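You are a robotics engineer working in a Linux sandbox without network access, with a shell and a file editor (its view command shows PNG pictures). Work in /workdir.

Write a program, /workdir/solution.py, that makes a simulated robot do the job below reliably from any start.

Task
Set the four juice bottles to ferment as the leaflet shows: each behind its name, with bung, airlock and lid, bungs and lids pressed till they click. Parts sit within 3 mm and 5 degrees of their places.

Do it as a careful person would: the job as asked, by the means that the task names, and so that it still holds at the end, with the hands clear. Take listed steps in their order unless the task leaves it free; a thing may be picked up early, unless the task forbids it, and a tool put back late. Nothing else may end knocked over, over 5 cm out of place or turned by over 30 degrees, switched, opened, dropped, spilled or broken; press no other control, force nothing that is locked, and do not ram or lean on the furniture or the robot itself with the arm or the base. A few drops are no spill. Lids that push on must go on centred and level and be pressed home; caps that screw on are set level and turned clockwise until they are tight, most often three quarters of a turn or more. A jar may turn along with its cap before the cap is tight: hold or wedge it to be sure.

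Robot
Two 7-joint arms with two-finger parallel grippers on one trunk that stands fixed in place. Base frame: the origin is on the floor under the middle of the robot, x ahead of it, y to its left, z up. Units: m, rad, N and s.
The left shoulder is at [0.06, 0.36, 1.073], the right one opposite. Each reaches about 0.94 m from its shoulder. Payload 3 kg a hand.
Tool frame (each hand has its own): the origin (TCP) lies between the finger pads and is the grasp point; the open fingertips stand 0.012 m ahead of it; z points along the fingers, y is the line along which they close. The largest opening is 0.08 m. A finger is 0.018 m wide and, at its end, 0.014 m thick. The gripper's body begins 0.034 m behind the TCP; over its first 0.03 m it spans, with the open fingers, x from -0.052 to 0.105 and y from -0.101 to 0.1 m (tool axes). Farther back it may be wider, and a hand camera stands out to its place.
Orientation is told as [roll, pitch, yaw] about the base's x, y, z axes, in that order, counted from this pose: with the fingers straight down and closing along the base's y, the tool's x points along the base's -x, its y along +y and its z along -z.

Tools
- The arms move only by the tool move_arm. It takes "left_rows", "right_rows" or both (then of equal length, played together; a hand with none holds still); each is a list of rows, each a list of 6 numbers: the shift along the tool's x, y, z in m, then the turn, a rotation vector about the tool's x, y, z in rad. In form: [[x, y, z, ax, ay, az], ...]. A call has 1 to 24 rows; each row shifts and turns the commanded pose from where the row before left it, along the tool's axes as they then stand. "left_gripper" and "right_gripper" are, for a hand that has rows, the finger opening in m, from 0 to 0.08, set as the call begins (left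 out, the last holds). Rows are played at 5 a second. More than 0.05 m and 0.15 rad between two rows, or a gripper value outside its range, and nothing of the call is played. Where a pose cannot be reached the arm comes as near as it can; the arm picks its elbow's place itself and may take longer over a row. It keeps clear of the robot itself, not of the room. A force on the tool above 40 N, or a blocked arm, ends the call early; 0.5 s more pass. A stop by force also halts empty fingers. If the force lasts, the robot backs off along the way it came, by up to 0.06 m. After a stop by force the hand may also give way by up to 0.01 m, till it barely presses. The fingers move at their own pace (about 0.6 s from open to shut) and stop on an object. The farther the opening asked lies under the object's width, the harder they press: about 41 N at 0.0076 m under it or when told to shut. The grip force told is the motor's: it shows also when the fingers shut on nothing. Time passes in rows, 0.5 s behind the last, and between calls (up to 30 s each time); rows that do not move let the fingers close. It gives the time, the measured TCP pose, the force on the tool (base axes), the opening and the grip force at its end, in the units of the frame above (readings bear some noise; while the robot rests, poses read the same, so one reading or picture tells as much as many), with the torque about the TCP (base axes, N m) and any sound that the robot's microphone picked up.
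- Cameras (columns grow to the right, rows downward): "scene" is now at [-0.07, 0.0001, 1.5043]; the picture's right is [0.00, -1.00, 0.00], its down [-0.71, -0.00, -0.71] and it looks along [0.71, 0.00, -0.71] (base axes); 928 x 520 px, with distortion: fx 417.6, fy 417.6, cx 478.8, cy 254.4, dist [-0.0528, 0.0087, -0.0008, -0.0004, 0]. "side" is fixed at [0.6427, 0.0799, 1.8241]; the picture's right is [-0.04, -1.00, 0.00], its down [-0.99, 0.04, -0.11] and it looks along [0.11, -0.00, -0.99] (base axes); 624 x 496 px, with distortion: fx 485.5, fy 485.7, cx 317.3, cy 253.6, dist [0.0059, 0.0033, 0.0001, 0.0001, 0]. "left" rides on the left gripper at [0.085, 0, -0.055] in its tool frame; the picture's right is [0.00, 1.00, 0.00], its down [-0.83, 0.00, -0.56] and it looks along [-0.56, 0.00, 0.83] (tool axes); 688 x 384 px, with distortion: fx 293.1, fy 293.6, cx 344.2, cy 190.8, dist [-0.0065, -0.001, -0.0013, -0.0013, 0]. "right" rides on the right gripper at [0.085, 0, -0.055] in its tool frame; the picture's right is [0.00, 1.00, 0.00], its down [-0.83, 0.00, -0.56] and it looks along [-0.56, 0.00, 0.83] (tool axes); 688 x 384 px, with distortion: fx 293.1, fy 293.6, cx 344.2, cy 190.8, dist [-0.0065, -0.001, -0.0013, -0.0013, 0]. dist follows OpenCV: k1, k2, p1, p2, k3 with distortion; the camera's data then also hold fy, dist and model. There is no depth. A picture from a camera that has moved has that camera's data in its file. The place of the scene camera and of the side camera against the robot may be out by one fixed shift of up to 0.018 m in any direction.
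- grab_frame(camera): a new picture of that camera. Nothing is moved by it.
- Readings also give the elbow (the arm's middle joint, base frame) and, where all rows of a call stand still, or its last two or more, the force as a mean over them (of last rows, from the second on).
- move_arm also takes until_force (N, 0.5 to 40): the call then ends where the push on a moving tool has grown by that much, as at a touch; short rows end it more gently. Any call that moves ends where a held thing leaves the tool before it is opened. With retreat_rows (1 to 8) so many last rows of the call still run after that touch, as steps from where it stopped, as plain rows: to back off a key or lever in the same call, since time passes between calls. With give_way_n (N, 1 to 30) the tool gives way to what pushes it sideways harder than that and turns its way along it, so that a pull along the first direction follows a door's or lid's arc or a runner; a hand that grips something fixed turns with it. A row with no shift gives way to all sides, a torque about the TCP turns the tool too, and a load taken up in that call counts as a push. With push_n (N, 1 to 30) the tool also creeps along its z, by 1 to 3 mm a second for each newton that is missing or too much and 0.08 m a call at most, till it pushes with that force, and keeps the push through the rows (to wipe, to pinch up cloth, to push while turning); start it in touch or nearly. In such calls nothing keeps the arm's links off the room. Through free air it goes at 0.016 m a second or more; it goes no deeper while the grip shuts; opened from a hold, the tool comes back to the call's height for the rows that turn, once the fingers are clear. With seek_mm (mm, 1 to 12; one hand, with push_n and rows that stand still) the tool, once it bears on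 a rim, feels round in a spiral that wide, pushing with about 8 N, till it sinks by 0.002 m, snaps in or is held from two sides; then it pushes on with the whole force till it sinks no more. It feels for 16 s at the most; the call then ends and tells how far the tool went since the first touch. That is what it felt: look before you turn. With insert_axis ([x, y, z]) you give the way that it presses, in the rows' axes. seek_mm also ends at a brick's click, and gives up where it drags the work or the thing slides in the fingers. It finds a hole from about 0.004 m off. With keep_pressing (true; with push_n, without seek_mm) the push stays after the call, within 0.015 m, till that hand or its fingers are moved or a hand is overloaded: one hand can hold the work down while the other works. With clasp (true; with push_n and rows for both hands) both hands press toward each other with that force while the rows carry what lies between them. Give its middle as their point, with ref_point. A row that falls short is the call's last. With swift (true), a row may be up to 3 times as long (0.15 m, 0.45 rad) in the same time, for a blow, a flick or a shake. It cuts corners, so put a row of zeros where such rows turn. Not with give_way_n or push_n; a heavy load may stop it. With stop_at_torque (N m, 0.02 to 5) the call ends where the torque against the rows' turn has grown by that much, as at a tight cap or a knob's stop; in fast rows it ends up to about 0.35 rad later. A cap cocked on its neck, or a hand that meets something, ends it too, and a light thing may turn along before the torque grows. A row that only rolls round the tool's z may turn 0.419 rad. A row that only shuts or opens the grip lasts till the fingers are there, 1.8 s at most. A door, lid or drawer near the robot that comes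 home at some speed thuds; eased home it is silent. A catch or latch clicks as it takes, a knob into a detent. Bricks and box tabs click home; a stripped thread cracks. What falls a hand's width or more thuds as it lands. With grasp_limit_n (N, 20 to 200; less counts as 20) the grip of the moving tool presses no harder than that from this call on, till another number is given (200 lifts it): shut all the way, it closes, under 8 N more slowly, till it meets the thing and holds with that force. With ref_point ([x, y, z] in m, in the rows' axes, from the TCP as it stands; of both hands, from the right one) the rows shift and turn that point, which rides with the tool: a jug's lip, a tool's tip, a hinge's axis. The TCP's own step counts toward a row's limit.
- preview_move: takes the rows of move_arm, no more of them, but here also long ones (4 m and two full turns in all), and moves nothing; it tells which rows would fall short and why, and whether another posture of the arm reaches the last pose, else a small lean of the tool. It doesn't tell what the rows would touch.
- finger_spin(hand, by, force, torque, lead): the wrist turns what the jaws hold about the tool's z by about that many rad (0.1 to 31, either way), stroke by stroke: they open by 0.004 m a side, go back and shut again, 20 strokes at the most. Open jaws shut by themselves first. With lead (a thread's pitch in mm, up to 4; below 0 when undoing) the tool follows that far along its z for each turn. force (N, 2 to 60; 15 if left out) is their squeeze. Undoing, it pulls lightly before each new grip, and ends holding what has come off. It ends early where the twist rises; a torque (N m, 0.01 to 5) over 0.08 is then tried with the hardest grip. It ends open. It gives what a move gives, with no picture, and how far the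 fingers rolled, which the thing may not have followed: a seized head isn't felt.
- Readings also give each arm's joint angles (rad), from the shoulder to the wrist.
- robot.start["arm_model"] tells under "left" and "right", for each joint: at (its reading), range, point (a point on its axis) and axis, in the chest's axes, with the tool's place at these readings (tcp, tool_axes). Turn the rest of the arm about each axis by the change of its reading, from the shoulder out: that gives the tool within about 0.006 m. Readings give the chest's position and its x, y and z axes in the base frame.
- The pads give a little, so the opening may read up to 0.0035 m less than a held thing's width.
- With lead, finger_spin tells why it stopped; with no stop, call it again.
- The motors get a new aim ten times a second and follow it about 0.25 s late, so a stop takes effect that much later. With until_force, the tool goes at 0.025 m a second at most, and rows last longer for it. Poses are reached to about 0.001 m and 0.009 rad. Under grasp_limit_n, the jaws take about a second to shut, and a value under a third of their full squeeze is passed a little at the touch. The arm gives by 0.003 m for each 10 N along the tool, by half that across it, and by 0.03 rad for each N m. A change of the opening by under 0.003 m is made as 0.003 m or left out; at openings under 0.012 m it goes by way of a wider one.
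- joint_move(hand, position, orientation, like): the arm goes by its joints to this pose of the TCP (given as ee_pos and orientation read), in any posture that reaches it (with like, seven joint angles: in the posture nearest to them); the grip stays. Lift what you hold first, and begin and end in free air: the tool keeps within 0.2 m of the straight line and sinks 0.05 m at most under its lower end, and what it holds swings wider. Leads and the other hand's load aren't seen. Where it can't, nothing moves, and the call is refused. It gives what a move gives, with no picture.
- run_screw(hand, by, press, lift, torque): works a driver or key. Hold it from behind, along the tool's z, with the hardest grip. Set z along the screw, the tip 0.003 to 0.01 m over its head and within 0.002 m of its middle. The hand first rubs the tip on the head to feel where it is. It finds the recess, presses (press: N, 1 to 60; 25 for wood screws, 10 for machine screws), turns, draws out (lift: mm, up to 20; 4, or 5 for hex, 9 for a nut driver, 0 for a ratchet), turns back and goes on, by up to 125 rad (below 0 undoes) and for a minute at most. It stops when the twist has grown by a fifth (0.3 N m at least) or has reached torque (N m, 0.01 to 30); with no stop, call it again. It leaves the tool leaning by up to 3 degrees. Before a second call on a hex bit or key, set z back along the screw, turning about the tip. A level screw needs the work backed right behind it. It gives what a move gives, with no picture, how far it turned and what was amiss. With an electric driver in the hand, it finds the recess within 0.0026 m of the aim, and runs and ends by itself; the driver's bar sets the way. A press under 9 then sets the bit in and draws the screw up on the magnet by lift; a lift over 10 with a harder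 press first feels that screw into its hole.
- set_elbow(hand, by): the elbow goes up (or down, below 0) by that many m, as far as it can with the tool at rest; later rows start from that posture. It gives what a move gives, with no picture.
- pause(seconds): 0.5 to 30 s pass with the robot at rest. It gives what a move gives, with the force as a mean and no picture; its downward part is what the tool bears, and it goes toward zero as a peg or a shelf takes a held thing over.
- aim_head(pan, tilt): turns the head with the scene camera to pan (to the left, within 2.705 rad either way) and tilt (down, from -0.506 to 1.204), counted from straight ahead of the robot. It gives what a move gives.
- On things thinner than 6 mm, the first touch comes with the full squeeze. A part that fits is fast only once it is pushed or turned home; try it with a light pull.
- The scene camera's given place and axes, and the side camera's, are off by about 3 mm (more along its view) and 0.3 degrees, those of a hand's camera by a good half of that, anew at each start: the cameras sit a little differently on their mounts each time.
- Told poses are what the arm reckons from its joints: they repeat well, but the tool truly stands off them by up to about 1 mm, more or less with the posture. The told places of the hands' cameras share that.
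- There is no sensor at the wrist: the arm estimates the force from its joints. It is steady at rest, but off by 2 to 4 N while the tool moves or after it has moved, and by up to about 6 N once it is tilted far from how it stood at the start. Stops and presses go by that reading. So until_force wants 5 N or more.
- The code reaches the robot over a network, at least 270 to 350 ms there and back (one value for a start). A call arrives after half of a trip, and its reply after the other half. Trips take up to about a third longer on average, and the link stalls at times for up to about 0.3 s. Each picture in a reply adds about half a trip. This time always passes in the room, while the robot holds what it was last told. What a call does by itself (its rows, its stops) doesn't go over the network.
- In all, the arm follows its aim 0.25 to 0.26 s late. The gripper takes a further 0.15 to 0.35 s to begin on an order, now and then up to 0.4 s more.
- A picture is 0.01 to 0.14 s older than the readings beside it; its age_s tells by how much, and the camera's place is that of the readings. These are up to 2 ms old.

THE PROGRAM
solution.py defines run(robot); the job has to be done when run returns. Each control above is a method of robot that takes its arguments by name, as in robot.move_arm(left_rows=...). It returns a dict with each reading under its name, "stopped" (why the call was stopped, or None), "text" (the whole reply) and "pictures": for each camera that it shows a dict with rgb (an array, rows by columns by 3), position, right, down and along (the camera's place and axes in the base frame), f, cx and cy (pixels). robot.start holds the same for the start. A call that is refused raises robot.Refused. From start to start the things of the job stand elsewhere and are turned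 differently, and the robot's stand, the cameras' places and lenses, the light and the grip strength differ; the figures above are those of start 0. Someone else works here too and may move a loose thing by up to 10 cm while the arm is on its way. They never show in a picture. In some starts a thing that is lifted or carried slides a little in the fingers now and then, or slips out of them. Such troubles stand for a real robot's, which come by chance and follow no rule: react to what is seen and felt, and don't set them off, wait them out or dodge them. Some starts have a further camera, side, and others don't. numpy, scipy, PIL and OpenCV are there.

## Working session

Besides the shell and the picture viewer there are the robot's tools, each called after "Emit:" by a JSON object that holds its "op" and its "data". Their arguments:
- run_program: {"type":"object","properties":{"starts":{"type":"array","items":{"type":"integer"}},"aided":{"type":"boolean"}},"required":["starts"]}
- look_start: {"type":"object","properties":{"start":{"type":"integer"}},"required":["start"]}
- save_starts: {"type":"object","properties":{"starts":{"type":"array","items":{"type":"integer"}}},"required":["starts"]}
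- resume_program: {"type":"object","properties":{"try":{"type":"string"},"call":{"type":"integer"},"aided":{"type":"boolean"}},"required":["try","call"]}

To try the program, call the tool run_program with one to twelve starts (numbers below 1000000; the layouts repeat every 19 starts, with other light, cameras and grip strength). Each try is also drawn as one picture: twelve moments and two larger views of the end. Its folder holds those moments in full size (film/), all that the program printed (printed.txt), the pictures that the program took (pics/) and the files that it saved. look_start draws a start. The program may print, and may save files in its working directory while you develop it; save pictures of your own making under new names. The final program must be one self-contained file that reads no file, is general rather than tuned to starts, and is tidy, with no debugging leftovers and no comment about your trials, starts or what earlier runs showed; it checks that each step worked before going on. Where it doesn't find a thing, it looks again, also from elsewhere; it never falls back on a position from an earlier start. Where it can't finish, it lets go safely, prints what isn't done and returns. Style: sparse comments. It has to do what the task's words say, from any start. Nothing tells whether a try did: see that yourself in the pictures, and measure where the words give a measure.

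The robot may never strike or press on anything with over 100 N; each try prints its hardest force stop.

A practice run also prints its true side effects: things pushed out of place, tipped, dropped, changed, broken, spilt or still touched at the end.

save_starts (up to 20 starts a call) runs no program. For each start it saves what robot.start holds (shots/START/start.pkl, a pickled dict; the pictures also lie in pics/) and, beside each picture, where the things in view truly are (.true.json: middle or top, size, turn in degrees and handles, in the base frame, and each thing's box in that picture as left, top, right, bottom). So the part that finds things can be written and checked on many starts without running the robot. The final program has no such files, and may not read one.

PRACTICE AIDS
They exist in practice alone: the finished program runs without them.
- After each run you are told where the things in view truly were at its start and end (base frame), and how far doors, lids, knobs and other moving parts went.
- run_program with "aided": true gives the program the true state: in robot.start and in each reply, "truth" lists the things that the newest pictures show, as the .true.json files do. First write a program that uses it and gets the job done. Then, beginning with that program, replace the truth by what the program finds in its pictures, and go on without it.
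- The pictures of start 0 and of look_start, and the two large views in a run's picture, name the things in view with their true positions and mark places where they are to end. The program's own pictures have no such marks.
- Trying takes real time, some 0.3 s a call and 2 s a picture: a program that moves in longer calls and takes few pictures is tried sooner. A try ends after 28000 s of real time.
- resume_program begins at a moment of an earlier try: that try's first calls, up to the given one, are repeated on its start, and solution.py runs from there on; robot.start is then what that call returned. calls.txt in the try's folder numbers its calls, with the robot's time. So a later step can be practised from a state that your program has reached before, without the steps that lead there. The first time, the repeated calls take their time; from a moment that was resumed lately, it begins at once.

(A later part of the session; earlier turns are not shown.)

View /workdir/dev/a.png

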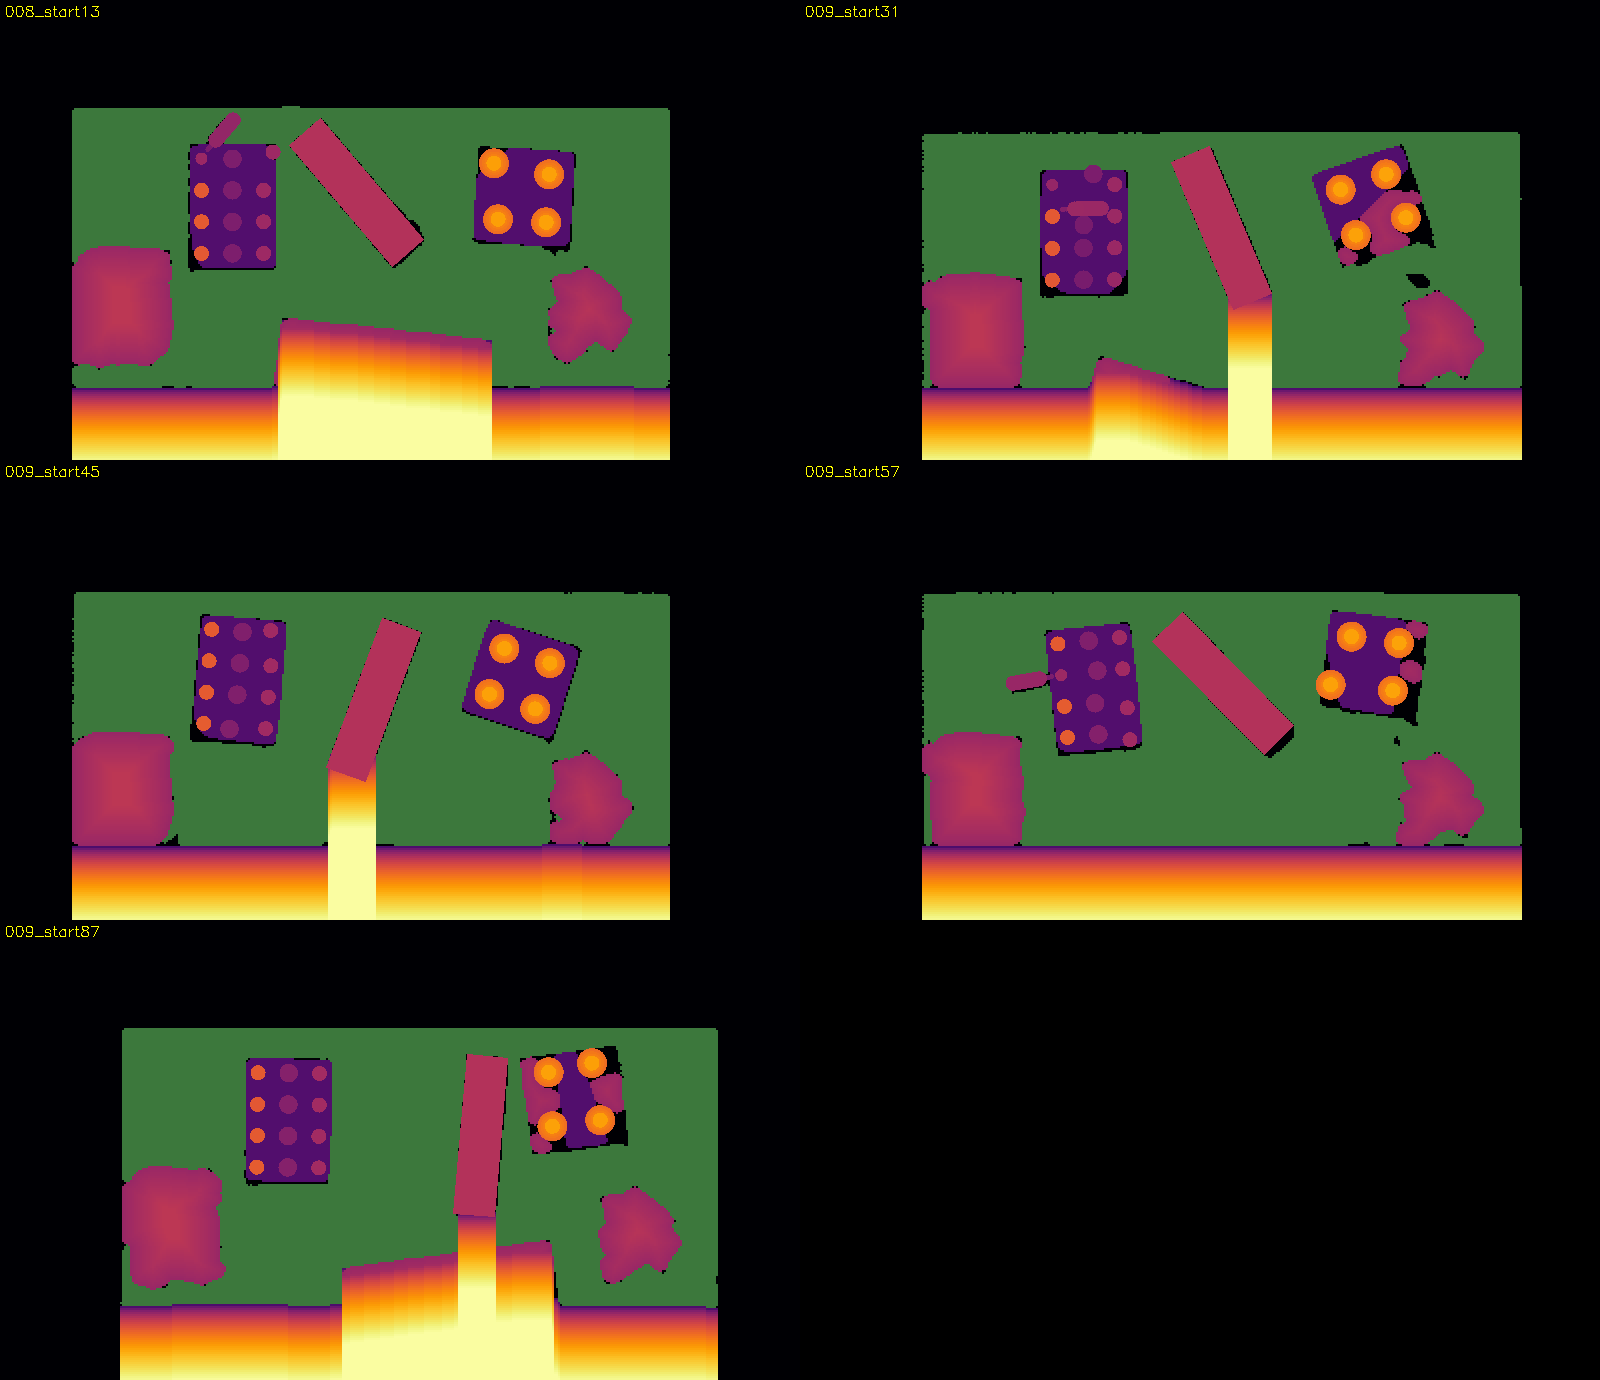

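```bash
cd /workdir; ls -la . src dev runs; wc -l src/*; cat src/a_base.py
```

```text
.:
total 72
drwxr-xr-x  8 agent agent  4096 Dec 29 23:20 .
drwxr-xr-x 22 root  root   4096 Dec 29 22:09 ..
drwxr-xr-x  2 agent agent  4096 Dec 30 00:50 dev
drwxr-xr-x  2 agent agent  4096 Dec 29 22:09 pics
drwxr-xr-x 13 agent agent  4096 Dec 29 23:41 runs
drwxr-xr-x 21 agent agent  4096 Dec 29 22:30 shots
-rw-r--r--  1 agent agent 39776 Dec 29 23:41 solution.py
drwxr-xr-x  2 agent agent  4096 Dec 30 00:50 src
drwxr-xr-x  3 agent agent  4096 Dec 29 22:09 start0

dev:
total 19924
drwxr-xr-x 2 agent agent    4096 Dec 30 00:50 .
drwxr-xr-x 8 agent agent    4096 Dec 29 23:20 ..
-rw-r--r-- 1 agent agent  176309 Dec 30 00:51 a.png
-rw-r--r-- 1 agent agent 4082910 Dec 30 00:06 b.png
-rw-r--r-- 1 agent agent  348546 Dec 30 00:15 b1.pkl
-rw-r--r-- 1 agent agent    2087 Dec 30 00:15 b1.py
-rw-r--r-- 1 agent agent    1104 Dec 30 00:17 b2.py
-rw-r--r-- 1 agent agent    1946 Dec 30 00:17 b3.py
-rw-r--r-- 1 agent agent 1609550 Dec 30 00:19 b4.pkl
-rw-r--r-- 1 agent agent    1729 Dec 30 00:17 b4.py
-rw-r--r-- 1 agent agent    1076 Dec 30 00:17 b5.py
-rw-r--r-- 1 agent agent    1343 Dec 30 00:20 b6.py
-rw-r--r-- 1 agent agent    2410 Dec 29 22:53 base.py
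-rw-r--r-- 1 agent agent 1122653 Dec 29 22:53 c.png
-rw-r--r-- 1 agent agent    1634 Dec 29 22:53 cam.py
-rw-r--r-- 1 agent agent    2102 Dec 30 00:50 core.py
-rw-r--r-- 1 agent agent    3183 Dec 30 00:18 core0.py
-rw-r--r-- 1 agent agent    1670 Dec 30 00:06 data.py
-rw-r--r-- 1 agent agent    1219 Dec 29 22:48 e2.py
-rw-r--r-- 1 agent agent    2327 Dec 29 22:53 e3.py
-rw-r--r-- 1 agent agent    1939 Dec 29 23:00 e4.py
-rw-r--r-- 1 agent agent     466 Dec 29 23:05 e5.py
-rw-r--r-- 1 agent agent     656 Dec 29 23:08 e6.py
-rw-r--r-- 1 agent agent     912 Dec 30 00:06 lg.py
-rw-r--r-- 1 agent agent 3756685 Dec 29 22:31 m0.png
-rw-r--r-- 1 agent agent 3756120 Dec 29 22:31 m1.png
-rw-r--r-- 1 agent agent 3821071 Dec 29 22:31 m2.png
-rw-r--r-- 1 agent agent     565 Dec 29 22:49 mont.py
-rw-r--r-- 1 agent agent     486 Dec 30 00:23 t1.py
-rw-r--r-- 1 agent agent    2675 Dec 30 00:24 t2.py
-rw-r--r-- 1 agent agent 1583612 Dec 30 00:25 t3.pkl
-rw-r--r-- 1 agent agent    1830 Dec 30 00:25 t3.py
-rw-r--r-- 1 agent agent    1689 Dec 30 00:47 t4.py
-rw-r--r-- 1 agent agent     817 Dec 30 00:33 t5.py
-rw-r--r-- 1 agent agent    2722 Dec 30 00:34 t6.py
-rw-r--r-- 1 agent agent    2034 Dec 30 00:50 t7.py
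-rw-r--r-- 1 agent agent    1999 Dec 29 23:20 t_plan.py
-rw-r--r-- 1 agent agent     253 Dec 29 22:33 truth.py
-rw-r--r-- 1 agent agent     269 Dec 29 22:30 v.py

runs:
total 52
drwxr-xr-x 13 agent agent 4096 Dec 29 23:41 .
drwxr-xr-x  8 agent agent 4096 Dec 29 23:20 ..
drwxr-xr-x  4 agent agent 4096 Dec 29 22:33 002_start0
drwxr-xr-x  4 agent agent 4096 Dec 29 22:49 003_start0
drwxr-xr-x  4 agent agent 4096 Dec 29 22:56 004_start0
drwxr-xr-x  4 agent agent 4096 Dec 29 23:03 005_start0
drwxr-xr-x  4 agent agent 4096 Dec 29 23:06 006_start9
drwxr-xr-x  4 agent agent 4096 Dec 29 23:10 007_start7
drwxr-xr-x  4 agent agent 4096 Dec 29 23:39 008_start13
drwxr-xr-x  4 agent agent 4096 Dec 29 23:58 009_start31
drwxr-xr-x  4 agent agent 4096 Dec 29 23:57 009_start45
drwxr-xr-x  4 agent agent 4096 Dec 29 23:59 009_start57
drwxr-xr-x  4 agent agent 4096 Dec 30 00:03 009_start87

src:
total 80
drwxr-xr-x 2 agent agent  4096 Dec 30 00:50 .
drwxr-xr-x 8 agent agent  4096 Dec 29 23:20 ..
-rw-r--r-- 1 agent agent 10905 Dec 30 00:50 a_base.py
-rw-r--r-- 1 agent agent  9647 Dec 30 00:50 b2_chart.py
-rw-r--r-- 1 agent agent 10994 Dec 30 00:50 b_vision.py
-rw-r--r-- 1 agent agent 16016 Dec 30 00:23 c_plan.py
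-rw-r--r-- 1 agent agent  3809 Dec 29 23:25 d_arm.py
-rw-r--r-- 1 agent agent  7353 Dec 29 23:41 e_task.py
-rw-r--r-- 1 agent agent  7450 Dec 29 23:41 z_aided.py
  283 src/a_base.py
  196 src/b2_chart.py
  214 src/b_vision.py
  339 src/c_plan.py
   94 src/d_arm.py
  159 src/e_task.py
  157 src/z_aided.py
 1442 total
"""Sets four juice bottles to ferment: bottles, then bungs, airlocks and lids."""
from dataclasses import dataclass, field, replace
from itertools import permutations

import cv2
import numpy as np
from scipy.spatial.transform import Rotation

UP = np.array([0.0, 0.0, 1.0])
SIDES = {'left': 1, 'right': -1}
TABLE = 0.720
BOARD = TABLE + 0.008
STAND_HALF = np.array([0.159, 0.041])
STAND_TOP = TABLE + 0.045
SLOTS = np.array([-0.114, -0.038, 0.038, 0.114])
CAMERA = np.array([0.085, 0.0, -0.055])
JUICES = ('apple', 'pear', 'plum', 'cherry')


@dataclass(frozen=True)
class Kind:
    name: str
    profile: tuple       # (height, radius) from the base up
    rings: tuple         # (height, radius) of the circular edges that show
    walls: tuple         # (from, to, radius) of the cylinders that show
    core: tuple          # (height, radius) of inner rings that show the part's colour
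    width: float = 0.0   # where it is gripped
    grip: float = 0.0    # height of the lowest fingertip over the base
    squeeze: float = 45
    seat: float = 0.0    # height of the base when it is home
    mouth: float = 0.0   # height of the rim that takes it
    clicks: bool = False

    @property
    def height(self):
        return self.profile[-1][0]

    def radius(self, height):
        z, r = np.array(self.profile).T
        return np.maximum(np.interp(height - 1e-5, z, r), np.interp(height + 1e-5, z, r))


BOTTLE = Kind('bottle', profile=((0, .03), (.1, .03), (.125, .015), (.15, .015)),
              rings=((.004, .03), (.0466, .0304), (.086, .0303), (.102, .0245), (.15, .015), (.15, .0107)),
              walls=((.003, .088, .03), (.126, .149, .015)), core=((.065, .018), (.08, .018), (.095, .016)),
              width=.030, grip=.128, seat=TABLE + .010, mouth=STAND_TOP)
BUNG = Kind('bung', profile=((0, .01), (.012, .01), (.012, .015), (.026, .015)),
            rings=((0, .0093), (.012, .015), (.0258, .015), (.0257, .006)),
            walls=((.001, .012, .0103), (.012, .026, .015)), core=((.016, .011), (.022, .011)),
            width=.030, grip=.0145, squeeze=20, seat=TABLE + .148, mouth=TABLE + .160, clicks=True)
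AIRLOCK = Kind('airlock', profile=((0, .005), (.022, .005), (.022, .015), (.078, .015)),
               rings=((.0003, .003), (.022, .0125), (.024, .015), (.042, .0135), (.062, .009), (.064, .007),
                      (.078, .0142)),
               walls=((.003, .022, .0045), (.024, .076, .015), (.04, .062, .009)),
               core=((.028, .011), (.04, .012), (.052, .012)),
               width=.030, grip=.044, seat=TABLE + .152, mouth=TABLE + .174)
LID = Kind('lid', profile=((0, .0185), (.013, .0185)), rings=((0, .0185), (.0118, .0185), (.013, .0172)),
           walls=((0, .012, .0185),), core=((.007, .006), (.007, .014)),
           width=.037, grip=.0015, seat=TABLE + .220, mouth=TABLE + .230, clicks=True)
SOCKET = Kind('socket', profile=((0, .012), (.024, .012)), rings=((0, .012), (.024, .012), (.024, .0055)),
              walls=((0, .024, .012),), core=((.024, .002),))
LEVELS = (BOTTLE, BUNG, AIRLOCK, LID)


class Trouble(Exception):
    """A step did not work out; the scene has to be looked at again."""


@dataclass(eq=False)
class Thing:
    kind: Kind
    base: np.ndarray
    axis: np.ndarray = field(default_factory=UP.copy)
    juice: str = None
    slot: int = None
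    home: bool = False
    tries: int = 0
    pinch: np.ndarray = None   # how a soft part is flattened between the fingers

    @property
    def upright(self):
        return self.axis[2] > 0.9

    @property
    def shade(self):
        return self.juice or self.kind.name

    @property
    def middle(self):
        return self.at(self.kind.height / 2)

    @property
    def span(self):
        return np.hypot(self.kind.height / 2, max(r for _, r in self.kind.profile))

    @property
    def bottom(self):
        return min(self.at(h)[2] - r * np.hypot(*self.axis[:2]) for h, r in self.kind.profile)

    def at(self, height):
        return self.base + height * self.axis

    def moved(self, shift, turn=(0, 0, 0)):
        axis = Rotation.from_rotvec(turn).apply(self.axis)
        return replace(self, base=self.middle + shift - axis * self.kind.height / 2, axis=axis)

    def holds(self, points, margin=0.0):
        height = (points - self.base) @ self.axis
        off = np.linalg.norm(points - self.at(height[..., None]), axis=-1)
        return (height > -margin) & (height < self.kind.height + margin) & (off < self.kind.radius(height) + margin)

    def spokes(self, toward, angles):
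        across = unit(np.cross(self.axis, toward + 1e-7 * np.array([1, 2, 3])))
        return np.cos(angles)[:, None] * np.cross(across, self.axis) + np.sin(angles)[:, None] * across

    def circles(self, rings, count):
        spokes = self.spokes(UP, np.linspace(0, 2 * np.pi, count, endpoint=False))
        return np.vstack([self.at(h) + r * spokes for h, r in rings])

    def core(self):
        return self.circles(self.kind.core, 8)

    def corners(self):
        return self.circles(self.kind.profile, 12)

    def outline(self, eye):
        """Points on the edges that face the eye, and the step along the edge that each stands for."""
        toward, points, steps = eye - self.base, [], []
        for h, r in self.kind.rings:
            count = 2 * int(8 + 400 * r)
            spokes = self.spokes(toward, (np.arange(count) + 0.5) * 2 * np.pi / count)
            points.append(self.at(h) + r * spokes)
            steps.append(np.cross(self.axis, spokes) * 2 * np.pi * r / count)
        distance = np.linalg.norm(np.cross(toward, self.axis))
        for low, high, r in self.kind.walls:
            if distance > r:
                for spoke in self.spokes(toward, np.arccos(r / distance) * np.array([1, -1])):
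                    line = segment(self.at(low) + r * spoke, self.at(high) + r * spoke, 0.004)
                    points.append(line[0])
                    steps.append(line[1])
        points, steps = np.vstack(points), np.vstack(steps)
        rays = points + np.geomspace(0.001, 1.5 * self.span, 16)[:, None, None] * unit(eye - points)
        shown = self.holds(points, -0.004) | ~self.holds(rays, -0.0008).any(0)
        if self.pinch is not None:
            points, steps = self.base + (points - self.base) @ self.pinch, steps @ self.pinch
        return points[shown], steps[shown]


@dataclass(eq=False)
class Stand:
    centre: np.ndarray
    yaw: float
    names: tuple = None
    shade = 'stand'
    span = 0.17

    @property
    def axes(self):
        c, s = np.cos(self.yaw), np.sin(self.yaw)
        return np.array([[c, s], [-s, c]])

    @property
    def middle(self):
        return np.append(self.centre, (TABLE + STAND_TOP) / 2)

    def point(self, along, across, z):
        along, across, z = np.broadcast_arrays(along, across, z)
        xy = self.centre + np.stack([along, across], -1) @ self.axes
        return np.concatenate([xy, z[..., None]], -1)

    def moved(self, shift, turn=(0, 0, 0)):
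        return replace(self, centre=self.centre + shift[:2], yaw=self.yaw + turn[2])

    def holds(self, points, margin=0.0):
        inside = (np.abs((points[..., :2] - self.centre) @ self.axes.T) < STAND_HALF + margin).all(-1)
        return inside & (points[..., 2] < STAND_TOP + margin)

    def corners(self):
        return np.vstack([self.point(*(STAND_HALF * [(1, 1), (1, -1), (-1, -1), (-1, 1)]).T, z) for z in (TABLE, STAND_TOP)])

    def core(self):
        along, across = np.meshgrid(np.linspace(-.152, .152, 17), (-.036, .036))
        return np.vstack([self.point(along.ravel(), across.ravel(), STAND_TOP),
                          self.point(np.linspace(-.152, .152, 5), 0, STAND_TOP)])

    def outline(self, eye):
        ends = [((-.155, .155), side * y) for y in (.0331, .0391) for side in (1, -1)]
        ends += [(side * x, (-.03, .03)) for x in (.005, .071, .081, .147, .157) for side in (1, -1)]
        lines = [segment(*self.point(*end, STAND_TOP), 0.008) for end in ends]
        return tuple(np.vstack(part) for part in zip(*lines))


@dataclass
class World:
    stand: Stand = None
    things: list = field(default_factory=list)
    clutter: np.ndarray = None
    bare: np.ndarray = None

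    @property
    def solids(self):
        return self.things + ([self.stand] if self.stand else [])

    def stacked(self, slot, kind):
        return next((t for t in self.things if t.slot == slot and t.kind is kind), None)

    def seat(self, slot, kind):
        """Where the base of this kind of part belongs in a slot."""
        level = LEVELS.index(kind)
        under = self.stacked(slot, LEVELS[level - 1]) if level else None
        xy = under.at(under.kind.height)[:2] if under else self.stand.point(SLOTS[slot], 0, 0)[:2]
        return np.append(xy, kind.seat)


def unit(v):
    return v / np.maximum(np.linalg.norm(v, axis=-1, keepdims=True), 1e-9)


def dot(a, b):
    return (a * b).sum(-1)


def segment(start, end, spacing):
    count = int(np.linalg.norm(end - start) / spacing) + 1
    step = (end - start) / count
    return start + (np.arange(count)[:, None] + 0.5) * step, np.tile(step, (count, 1))


def level_dir(heading):
    heading = np.asarray(heading, float)
    return np.stack([np.cos(heading), np.sin(heading), np.zeros_like(heading)], -1)


def tool_axes(heading, tilt):
    """Tool axes as columns. The fingers lean by tilt toward heading; the camera is on the other side."""
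    heading, tilt = np.broadcast_arrays(heading, tilt)
    ahead, c, s = level_dir(heading), np.cos(tilt)[..., None], np.sin(tilt)[..., None]
    return np.stack([-c * ahead - s * UP, np.cross(UP, ahead), s * ahead - c * UP], -1)


def tip_drop(tilt):
    return 0.012 * np.cos(tilt) + 0.009 * np.abs(np.sin(tilt))


@dataclass
class Pose:
    p: np.ndarray
    heading: float
    tilt: float

    @property
    def axes(self):
        return tool_axes(self.heading, self.tilt)

    def moved(self, by):
        return Pose(self.p + by, self.heading, self.tilt)


@dataclass
class Hold:
    """How a part sits in the fingers: its base in tool axes and the tilt at which it is upright."""
    thing: Thing
    base: np.ndarray
    tilt: float
    squash: float = 0.0

    @property
    def axis(self):
        return np.array([-np.sin(self.tilt), 0, -np.cos(self.tilt)])

    def pose(self, base, heading):
        return Pose(base - tool_axes(heading, self.tilt) @ self.base, heading, self.tilt)

    def placed(self, p, axes):
        pinch = np.eye(3) - self.squash * np.outer(axes[:, 1], axes[:, 1])
        return replace(self.thing, base=p + axes @ self.base, axis=axes @ self.axis, pinch=pinch)

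    def points(self):
        kind = self.thing.kind
        heights = np.union1d([h for h, _ in kind.profile], np.arange(0, kind.height, 0.015))
        return self.placed(np.zeros(3), np.eye(3)).circles([(h, kind.radius(h)) for h in heights] + [(0, 0)], 16)
```

```bash
cd /workdir; cat src/b_vision.py
```

```text
# ---------------------------------------------------------------- seeing

# Colour ranges: log(red / green), log(blue / green) and log brightness, less those of the table top.
SHADES = {
    'table': [((-.10, .12), (-.15, .15), (-1.2, .6))],
    'board': [((.25, .50), (-.35, .04), (-.05, 1.0))],
    'stand': [((.30, .66), (-.62, -.02), (-1.3, .45))],
    'socket': [((.20, .80), (-.70, .15), (-2.5, -.55))],
    'bung': [((.68, 1.2), (-.66, -.03), (-1.5, .6))],
    'airlock': [((-.03, .28), (.06, .36), (-.6, .6))],
    'lid': [((.08, .42), (-.02, .45), (-.3, 1.3))],
    'apple': [((-.55, .05), (-1.1, -.32), (-1.4, .3)), ((.38, .65), (-1.6, -.50), (-1.2, .4))],
    'pear': [((.25, .52), (-1.7, -.70), (-1.2, .3)), ((.20, .41), (-.85, -.28), (-.8, .6))],
    'plum': [((-.45, .25), (.38, 1.2), (-1.4, .2)), ((.55, 1.6), (.08, .80), (-1.7, .1))],
    'cherry': [((.90, 2.3), (-.16, .33), (-1.7, .1))],
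}
SHADES['bottle'] = [box for juice in JUICES for box in SHADES[juice]]

# Edges of a finger pad in the tool frame, y counted from the pad's face.
PAD_EDGES = np.array([((7, 1.5, 11.1), (7, 8.5, 11.1)), ((7, 10.5, 9), (7, 10.6, -4)), ((5, 7.85, -6), (-5, 7.85, -6)),
                      ((-7.7, 1.5, -6), (-7.7, 6.5, -6)), ((-7.7, -.45, -5), (-7.7, -.45, -2))]) / 1000
FINGER_PARTS = np.array([[(x, y, z) for x in (-8, 8) for y, z in corners] for corners in (
    ((-.5, 11.5), (15, 11.5), (15, -6.5), (-.5, -6.5)), ((7, -6), (17, -6), (35, -34), (10, -34)))]) / 1000


def sample(image, pixels):
    count = pixels.size // 2
    flat = np.resize(pixels.astype(np.float32), (count // 512 + 1, 512, 2))
    values = cv2.remap(image, flat, None, cv2.INTER_LINEAR).reshape(-1, *image.shape[2:])
    return values[:count].reshape(pixels.shape[:-1] + image.shape[2:])


def grid(directions, reach, step):
    ticks = step * np.arange(-round(reach / step), round(reach / step) + 1)
    mesh = np.stack(np.meshgrid(*[ticks] * len(directions)), -1).reshape(-1, len(directions))
    return mesh[np.linalg.norm(mesh, axis=1) < reach + step / 2] @ np.array(directions)


class Camera:
    """A hand camera: how it sits on the gripper and how it renders the table's colour."""

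    def __init__(self, picture, arm):
        self.place = (np.array(picture['position']) - arm.p) @ arm.axes
        self.axes = np.array([picture[key] for key in ('right', 'down', 'along')]) @ arm.axes
        self.table = None
        self.calibrated = False

    def calibrate(self, view):
        """Finds the camera's true place from where the finger pads show in its picture."""
        pads = Pads(view.p, view.axes, view.width)
        shifts = grid(view.axes.T, 0.008, 0.001)
        match = fit([pads], [view], [], shifts, freedoms(view.axes.T, 0.005))
        if match.edge > 0.5:
            self.place = self.place - (match.model.middle - view.p) @ view.axes
            self.calibrated = True

    def balance(self, colour):
        sparse = colour[::4, ::4].reshape(-1, 3)
        if self.table is None:
            green = sparse[((sparse[:, :2] > -0.5) & (sparse[:, :2] < -0.07)).all(1)]
            self.table = np.median(green, 0) if len(green) else np.median(sparse, 0)
        green = sparse[(np.abs(sparse[:, :2] - self.table[:2]) < 0.08).all(1)]
        if len(green) > 0.04 * len(sparse):
            self.table = np.median(green, 0)
        return colour - self.table


@dataclass(eq=False)
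class Pads:
    middle: np.ndarray
    axes: np.ndarray
    width: float
    shade = None

    def moved(self, shift, turn=None):
        return replace(self, middle=self.middle + shift)

    def outline(self, eye):
        ends = np.vstack([(PAD_EDGES + (0, self.width / 2, 0)) * (1, side, 1) for side in (1, -1)])
        lines = [segment(*(self.middle + pair @ self.axes.T), 0.001) for pair in ends]
        return tuple(np.vstack(part) for part in zip(*lines))


class View:
    """One picture with its place in the room, its edges and its colours."""

    def __init__(self, picture, camera, arm, hold=None):
        self.p, self.axes, self.width = arm.p, arm.axes, arm.width
        self.load = [hold.placed(arm.p, arm.axes)] if hold else []
        self.eye = arm.p + arm.axes @ camera.place
        lens = np.array([[picture['f'], 0, picture['cx'] - 0.5],
                         [0, picture.get('fy', picture['f']), picture['cy'] - 0.5], [0, 0, 1]])
        self.focal, self.matrix = lens[0, 0], lens @ camera.axes @ arm.axes.T
        rgb = cv2.undistort(np.array(picture['rgb'], np.float32), lens, np.array(picture.get('dist', [0] * 5), float))
        rgb = cv2.GaussianBlur(rgb, (0, 0), 0.7)
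        red, green, blue = np.log(rgb + 6).transpose(2, 0, 1)
        self.colour = camera.balance(np.dstack([red - green, blue - green, (red + green + blue) / 3]))
        # Edges are kept as doubled angles, scaled so that every clear edge peaks near one.
        gx, gy = (cv2.Sobel(rgb, -1, *order, scale=1 / 8) for order in ((1, 0), (0, 1)))
        edges = np.dstack([(gx * gx - gy * gy).sum(-1), 2 * (gx * gy).sum(-1)])
        peak = cv2.dilate(np.linalg.norm(edges, axis=-1), np.ones((5, 5)))
        noise = (0.025 * (cv2.blur(rgb.mean(-1), (9, 9)) + 30)) ** 2
        self.maps = {0: edges / (peak + noise)[..., None]}
        self.open = np.zeros(peak.shape, np.float32)
        self.open[4:-4, 4:-4] = 1
        if camera.calibrated:
            for part in np.vstack([(FINGER_PARTS + (0, arm.width / 2, 0)) * (1, side, 1) for side in (1, -1)]):
                hull = cv2.convexHull(self.project(arm.p + part @ arm.axes.T).astype(np.int32))
                cv2.fillConvexPoly(self.open, hull, 0)
                cv2.polylines(self.open, [hull], True, 0, 5)

    def project(self, points):
        ray = (points - self.eye) @ self.matrix.T
        return ray[..., :2] / np.maximum(ray[..., 2:], 1e-3)

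    def shade(self, name):
        if name not in self.maps:
            masks = [cv2.inRange(self.colour, *map(tuple, np.transpose(box))) for box in SHADES[name]]
            self.maps[name] = cv2.blur(np.max(masks, 0).astype(np.float32) / 255, (3, 3))
        return self.maps[name]

    def edge(self, pixels, normals, blur=0):
        """How clearly the picture has an edge across each normal."""
        if blur not in self.maps:
            self.maps[blur] = cv2.GaussianBlur(self.maps[0], (0, 0), blur) * (1 + blur ** 2) ** 0.5
        values, (x, y) = sample(self.maps[blur], pixels), normals.T
        return values[..., 0] * (x * x - y * y) + values[..., 1] * (2 * x * y)

    def sees(self, points, solids=()):
        seen = sample(self.open, self.project(points)) > 0.99
        way = unit(self.eye - points)
        for solid in [*solids, *self.load] if seen.any() else []:
            along = dot(solid.middle - points, way)
            off = np.linalg.norm(points + along[..., None] * way - solid.middle, axis=-1)
            near = seen & (off < solid.span) & (along > -solid.span)
            if near.any():
                reach = np.maximum(along[near] + np.linspace(-1, 1, 17 + int(200 * solid.span))[:, None] * solid.span, 0.002)
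                seen[near] = ~solid.holds(points[near] + reach[..., None] * way[near], -0.0005).any(0)
        return seen


@dataclass
class Match:
    model: object
    edge: float      # share of the outline that lies on edges
    fill: float      # share of the inside that has the right colour
    shown: float     # how many whole outlines the pictures show

    @property
    def score(self):
        return self.edge + 0.5 * self.fill


def freedoms(shifts=(), size=0.01, turns=(), angle=0.1):
    """Ways in which a model may move, as rows of shift and turn, each scaled to its likely size."""
    sizes, angles = np.broadcast_to(size, len(shifts)), np.broadcast_to(angle, len(turns))
    return np.array([np.r_[s * way, 0, 0, 0] for s, way in zip(sizes, shifts)]
                    + [np.r_[0, 0, 0, a * way] for a, way in zip(angles, turns)])


def sightings(model, views, solids):
    """For each view: the unhidden outline points, their normals and their lengths in the picture."""
    for view in views:
        points, steps = model.outline(view.eye)
        seen = view.sees(points, solids)
        if seen.any():
            run = 100 * (view.project(points[seen] + steps[seen] / 100) - view.project(points[seen]))
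            yield view, points[seen], unit(run)[:, ::-1] * (1, -1), np.linalg.norm(run, axis=1), seen.mean()


def search(model, views, solids, shifts=np.zeros((1, 3))):
    """The best of these shifts of the model."""
    step = np.sort(np.linalg.norm(shifts, axis=1))[min(1, len(shifts) - 1)]
    edge, fill, length, count, shown = np.zeros(len(shifts)), np.zeros(len(shifts)), 1e-6, 1e-6, 0
    for view, points, normals, lengths, share in sightings(model, views, solids):
        blur = int(0.5 * step * view.focal / np.linalg.norm(model.middle - view.eye) + 0.3)
        edge += view.edge(view.project(points + shifts[:, None]), normals, blur) @ lengths
        length, shown = length + lengths.sum(), shown + share
        if model.shade:
            core = model.core()
            core = core[view.sees(core, solids)]
            fill += sample(view.shade(model.shade), view.project(core + shifts[:, None])).sum(1)
            count += len(core)
    best = np.argmax(edge / length + 0.5 * fill / count)
    return Match(model.moved(shifts[best]), edge[best] / length, fill[best] / count, shown)


def align(model, views, solids, free):
    """Moves the model by least squares till its outline lies on the nearest edges."""
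    start, amounts = model, np.zeros(len(free))
    for reach in (2.5, 2.0, 1.5, 1.2, 1.0, 1.0):
        normal, pull = np.eye(len(free)), -amounts
        offsets = reach * np.linspace(-2.5, 2.5, 21)[:, None]
        for view, points, normals, lengths, _ in sightings(model, views, solids):
            pixels = view.project(points)
            weight = np.maximum(view.edge(pixels + offsets[..., None] * normals, normals), 0) ** 2
            weight *= np.exp(-0.5 * (offsets / reach) ** 2)
            miss = (weight * offsets).sum(0) / (weight.sum(0) + 1e-9)
            motion = free[:, None, :3] + np.cross(free[:, None, 3:], points - model.middle)
            slope = 100 * dot(view.project(points + motion / 100) - pixels, normals)
            weighted = slope * weight.max(0) * lengths / 8
            normal, pull = normal + weighted @ slope.T, pull + weighted @ miss
        amounts = amounts + np.linalg.solve(normal, pull)
        model = start.moved(*np.split(amounts @ free, 2))
    return search(model, views, solids)


def fit(starts, views, solids, shifts, free, keep=3):
    """The best match for a model that is tried in each of several poses at each shift."""
    rough = sorted((search(model, views, solids, shifts) for model in starts), key=lambda match: -match.score)
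    return max((align(match.model, views, solids, free(match.model) if callable(free) else free)
                for match in rough[:keep]), key=lambda match: match.score)
```

```bash
cd /workdir; cat src/b2_chart.py
```

```text
# ---------------------------------------------------------------- finding things

XYZ = np.eye(3)
CELL, CORNER, MAP_SHAPE = 0.002, np.array([0.3, -0.8]), (460, 800)
CLEAR_EDGE = {BOTTLE: 0.24, BUNG: 0.32, AIRLOCK: 0.2, LID: 0.3, SOCKET: 0.28}
LABELS = np.array([(-0.3, -0.65), (0.38, -1.15), (-0.1, 0.65), (1.25, 0.0)])
PLATES = np.array([(-0.05, -0.35), (0.38, -0.95), (0.08, 0.38), (0.8, 0.0)])


def cells(points):
    index = np.rint((points[..., :2] - CORNER) / CELL).astype(int)
    return np.clip(index, 0, np.array(MAP_SHAPE) - 1)


def plane(z):
    """Every second cell of the table's map, at this height."""
    xy = np.moveaxis(np.mgrid[:MAP_SHAPE[0]:2, :MAP_SHAPE[1]:2], 0, -1) * CELL + CORNER
    return np.dstack([xy, np.full(xy.shape[:2], z)])


def disc(radius):
    return cv2.getStructuringElement(cv2.MORPH_ELLIPSE, (2 * radius + 1,) * 2)


def layers(views, shade, z):
    """For each view, where the level z shows this colour."""
    return np.array([sample(view.shade(shade) * view.open, view.project(plane(z))) for view in views])


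def peaks(values, radius, count):
    index = np.argwhere((values == cv2.dilate(values, disc(radius))) & (values > 0))
    return index[np.argsort(-values[tuple(index.T)])[:count]]


def plausible(match):
    model = match.model
    if isinstance(model, Stand):
        return match.edge > 0.3 and match.fill > 0.4
    return match.edge > CLEAR_EDGE[model.kind] and match.fill > (0.15 if model.kind is BOTTLE else 0.3)


def others(world, model):
    return [solid for solid in world.solids if solid is not model]


def adopt(thing, model):
    thing.base, thing.axis = model.base, model.axis


def resting_freedoms(thing, rise=0.004):
    if abs(thing.axis[2]) > 0.99:
        return freedoms(XYZ, (0.01, 0.01, rise))
    return freedoms(XYZ, (0.01, 0.01, rise), [UP, unit(np.cross(UP, thing.axis))], (0.2, 10 * rise))


def resting(kind, xy, axis, floor=TABLE):
    thing = Thing(kind, np.append(xy, 0) - axis * kind.height / 2, axis)
    return thing.moved((floor - thing.bottom) * UP)


def lying_axes(kind, count=24):
    headings = level_dir(np.arange(count) * 2 * np.pi / count)
    return [unit(way + rise * UP) for way in headings for rise in ((0, 0.44) if kind is BUNG else (0,))]


def identify(kind, spot, views, world):
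    """The best match for a part near this spot, standing if that fits well, else in any resting pose."""
    floors = (TABLE, BOARD)
    if spot[2] > STAND_TOP or kind is not AIRLOCK:
        starts = [resting(kind, spot[:2], UP.copy(), floor + 0.002 * (kind is AIRLOCK)) for floor in floors]
        best = fit(starts, views, world.solids, grid(XYZ[:2], 0.016, 0.002), resting_freedoms, keep=2)
        if kind not in (BUNG, LID) or best.edge > 0.55 or best.fill < 0.3:
            return best
    else:
        best = Match(None, 0, 0, 0)
    axes = [-UP] + lying_axes(kind)
    centre = 0.011 if kind is AIRLOCK else 0
    starts = [resting(kind, (spot - centre * axis)[:2], axis, TABLE + 0.002) for axis in axes]
    starts.append(resting(kind, spot[:2], -UP, BOARD))
    fallen = fit(starts, views, world.solids, grid(XYZ[:2], 0.012, 0.003), resting_freedoms, keep=4)
    return max(best, fallen, key=lambda match: match.score)


def find(kind, views, world, count):
    """Adds up to count things of a kind to the world, wherever on the table they are."""
    heights = {BOTTLE: (.09,), AIRLOCK: (.05, .017), SOCKET: (.032,)}.get(kind, (.017,))
    size = {BOTTLE: 4, SOCKET: 0.8}.get(kind, 2)
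    spots = []
    for z in TABLE + np.array(heights):
        seen = np.sort(layers(views, kind.name, z), 0)[-3:].mean(0)
        blob = cv2.GaussianBlur(seen, (0, 0), size) - cv2.GaussianBlur(seen, (0, 0), 3 * size) - 0.06
        points = plane(z)
        blob[(points[..., 0] < 0.46) | (points[..., 0] > 1.08) | (np.abs(points[..., 1]) > 0.66)] = 0
        spots += [(blob[i, j], points[i, j]) for i, j in peaks(blob, 4, 24)]
    matches = []
    for _, spot in sorted(spots, key=lambda pair: -pair[0])[:30]:
        clear = [match.model for match in matches if match.edge > CLEAR_EDGE[kind] + 0.1]
        if len(clear) >= count:
            break
        if not any(solid.holds(spot, 0.004) for solid in world.solids + clear if kind is not BOTTLE or solid is not world.stand):
            match = identify(kind, spot, views, world)
            if plausible(match) and match.shown > 0.8:
                matches.append(match)
    for match in sorted(matches, key=lambda match: -match.score):
        thing = match.model
        if count and not any(t.holds(thing.middle, 0.006) for t in world.things if t.kind is not AIRLOCK or kind is not SOCKET):
            world.things.append(thing)
            count -= 1


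def find_stand(views, world):
    if world.stand:
        match = fit([world.stand], views, [t for t in world.things if t.slot is not None],
                    grid(XYZ[:2], 0.004, 0.002), freedoms(XYZ[:2], 0.01, [UP]))
        if match.edge > 0.4:
            return match.model
    covered = 1 - layers(views, 'table', STAND_TOP - 0.01).max(0)
    covered += np.sort(layers(views, 'stand', STAND_TOP - 0.01), 0)[-3:].mean(0)
    offsets = np.moveaxis(np.mgrid[-48:49, -48:49], 0, -1) * 2 * CELL
    yaws, responses = np.radians(np.arange(0, 180, 4.0)), []
    for yaw in yaws:
        beyond = (np.abs(offsets @ Stand(np.zeros(2), yaw).axes.T) - STAND_HALF).max(-1)
        inside, around = beyond < 0, (beyond > 0.006) & (beyond < 0.03)
        responses.append(cv2.filter2D(covered, -1, np.float32(inside / inside.sum() - around / around.sum())))
    best, which = np.max(responses, 0), np.argmax(responses, 0)
    starts = [Stand(plane(0)[i, j, :2], yaws[which[i, j]] + turn)
              for i, j in peaks(best, 8, 5) for turn in np.radians(np.arange(-6, 7, 2))]
    match = fit(starts, views, [t for t in world.things if t.kind is BOTTLE], grid(XYZ[:2], 0.021, 0.003),
                freedoms(XYZ[:2], 0.01, [UP]), keep=6)
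    return match.model if plausible(match) else None


def colours_at(points, views, solids):
    return np.vstack([sample(view.colour, view.project(points[view.sees(points, solids)]))[:, :2] for view in views])


def likeness(colours, references):
    """The share of these colours that lies nearest to each reference."""
    distance = np.linalg.norm(colours[:, None] - references, axis=-1)
    return ((distance == distance.min(1, keepdims=True)) & (distance < 0.35)).sum(0) / (len(colours) + 3)


def best_order(scores):
    return max(permutations(range(4), len(scores)), key=lambda order: sum(row[i] for row, i in zip(scores, order)))


def name_bottles(views, world):
    bottles = [t for t in world.things if t.kind is BOTTLE]
    scores = []
    for bottle in bottles:
        label = bottle.circles([(h, 0.031) for h in (.051, .056, .076, .081)], 24)
        fill = [search(replace(bottle, juice=juice), views, others(world, bottle)).fill for juice in JUICES]
        scores.append(likeness(colours_at(label, views, world.solids), LABELS) + 0.5 * np.array(fill))
    for bottle, i in zip(bottles, best_order(scores)):
        bottle.juice = JUICES[i]


def read_plates(view, world, side):
    """The names on one side of the stand, or None where that side shows none."""
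    along, z = (a.ravel() for a in np.meshgrid(np.linspace(-.026, .026, 14), TABLE + np.linspace(.012, .03, 7)))
    scores = np.array([likeness(colours_at(world.stand.point(slot + along, side * 0.0405, z), [view], world.things), PLATES)
                       for slot in SLOTS])
    order = best_order(scores)
    return tuple(JUICES[i] for i in order) if np.sort(scores[range(4), order])[1] > 0.35 else None


def map_ground(views, world):
    """Heights of what is neither stand nor part, and where the table is bare."""
    points = plane(TABLE)
    seen, bare, board, white = (np.zeros(points.shape[:2], np.float32) for _ in range(4))
    for view in views:
        free = view.open.copy()
        for solid in world.solids + view.load:
            hull = cv2.convexHull(np.clip(view.project(solid.corners()), -3000, 3000).astype(np.int32))
            cv2.fillConvexPoly(free, hull, 0)
        pixels = view.project(points)
        seen += sample(free, pixels) > 0.9
        bare += sample(view.shade('table') * free, pixels) > 0.7
        white += sample(view.shade('lid') * free, pixels) > 0.5
        board += sample(view.shade('board') * free, view.project(plane(BOARD))) > 0.5
    bare = cv2.morphologyEx(np.uint8(bare > 0), cv2.MORPH_OPEN, disc(1))
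    boards = np.zeros_like(bare)
    wood = cv2.morphologyEx(np.uint8((board > 0.5 * seen) & (bare == 0)), cv2.MORPH_OPEN, disc(1))
    for contour in cv2.findContours(cv2.morphologyEx(wood, cv2.MORPH_CLOSE, disc(2)), cv2.RETR_EXTERNAL, cv2.CHAIN_APPROX_SIMPLE)[0]:
        if cv2.contourArea(contour) > 300:
            cv2.fillConvexPoly(boards, cv2.convexHull(contour), 1)
    on_table = np.cumsum(bare, 0) > 0
    cloth = cv2.morphologyEx(np.uint8((seen > 0) & (bare + boards == 0) & on_table), cv2.MORPH_OPEN, disc(3))
    heights = np.where(cloth, np.minimum(0.03 + 0.001 * cv2.distanceTransform(cloth, cv2.DIST_L2, 3), 0.05), 0.008 * boards)
    # The leaflet leans back from its foot; so may anything in the unseen far part.
    leaflet = ((white > 0.5 * seen) | (seen == 0)) & (bare == 0) & (points[..., 0] > 0.88) & on_table
    leaflet = np.maximum.accumulate(cv2.morphologyEx(np.uint8(leaflet), cv2.MORPH_OPEN, np.ones((3, 15))), 0)
    heights = np.maximum(heights, np.minimum(np.cumsum(leaflet, 0) * 2 * CELL * 1.8, 0.28))
    return [cv2.resize(np.float32(m), MAP_SHAPE[::-1], interpolation=cv2.INTER_NEAREST) for m in (TABLE + heights, bare)]
```

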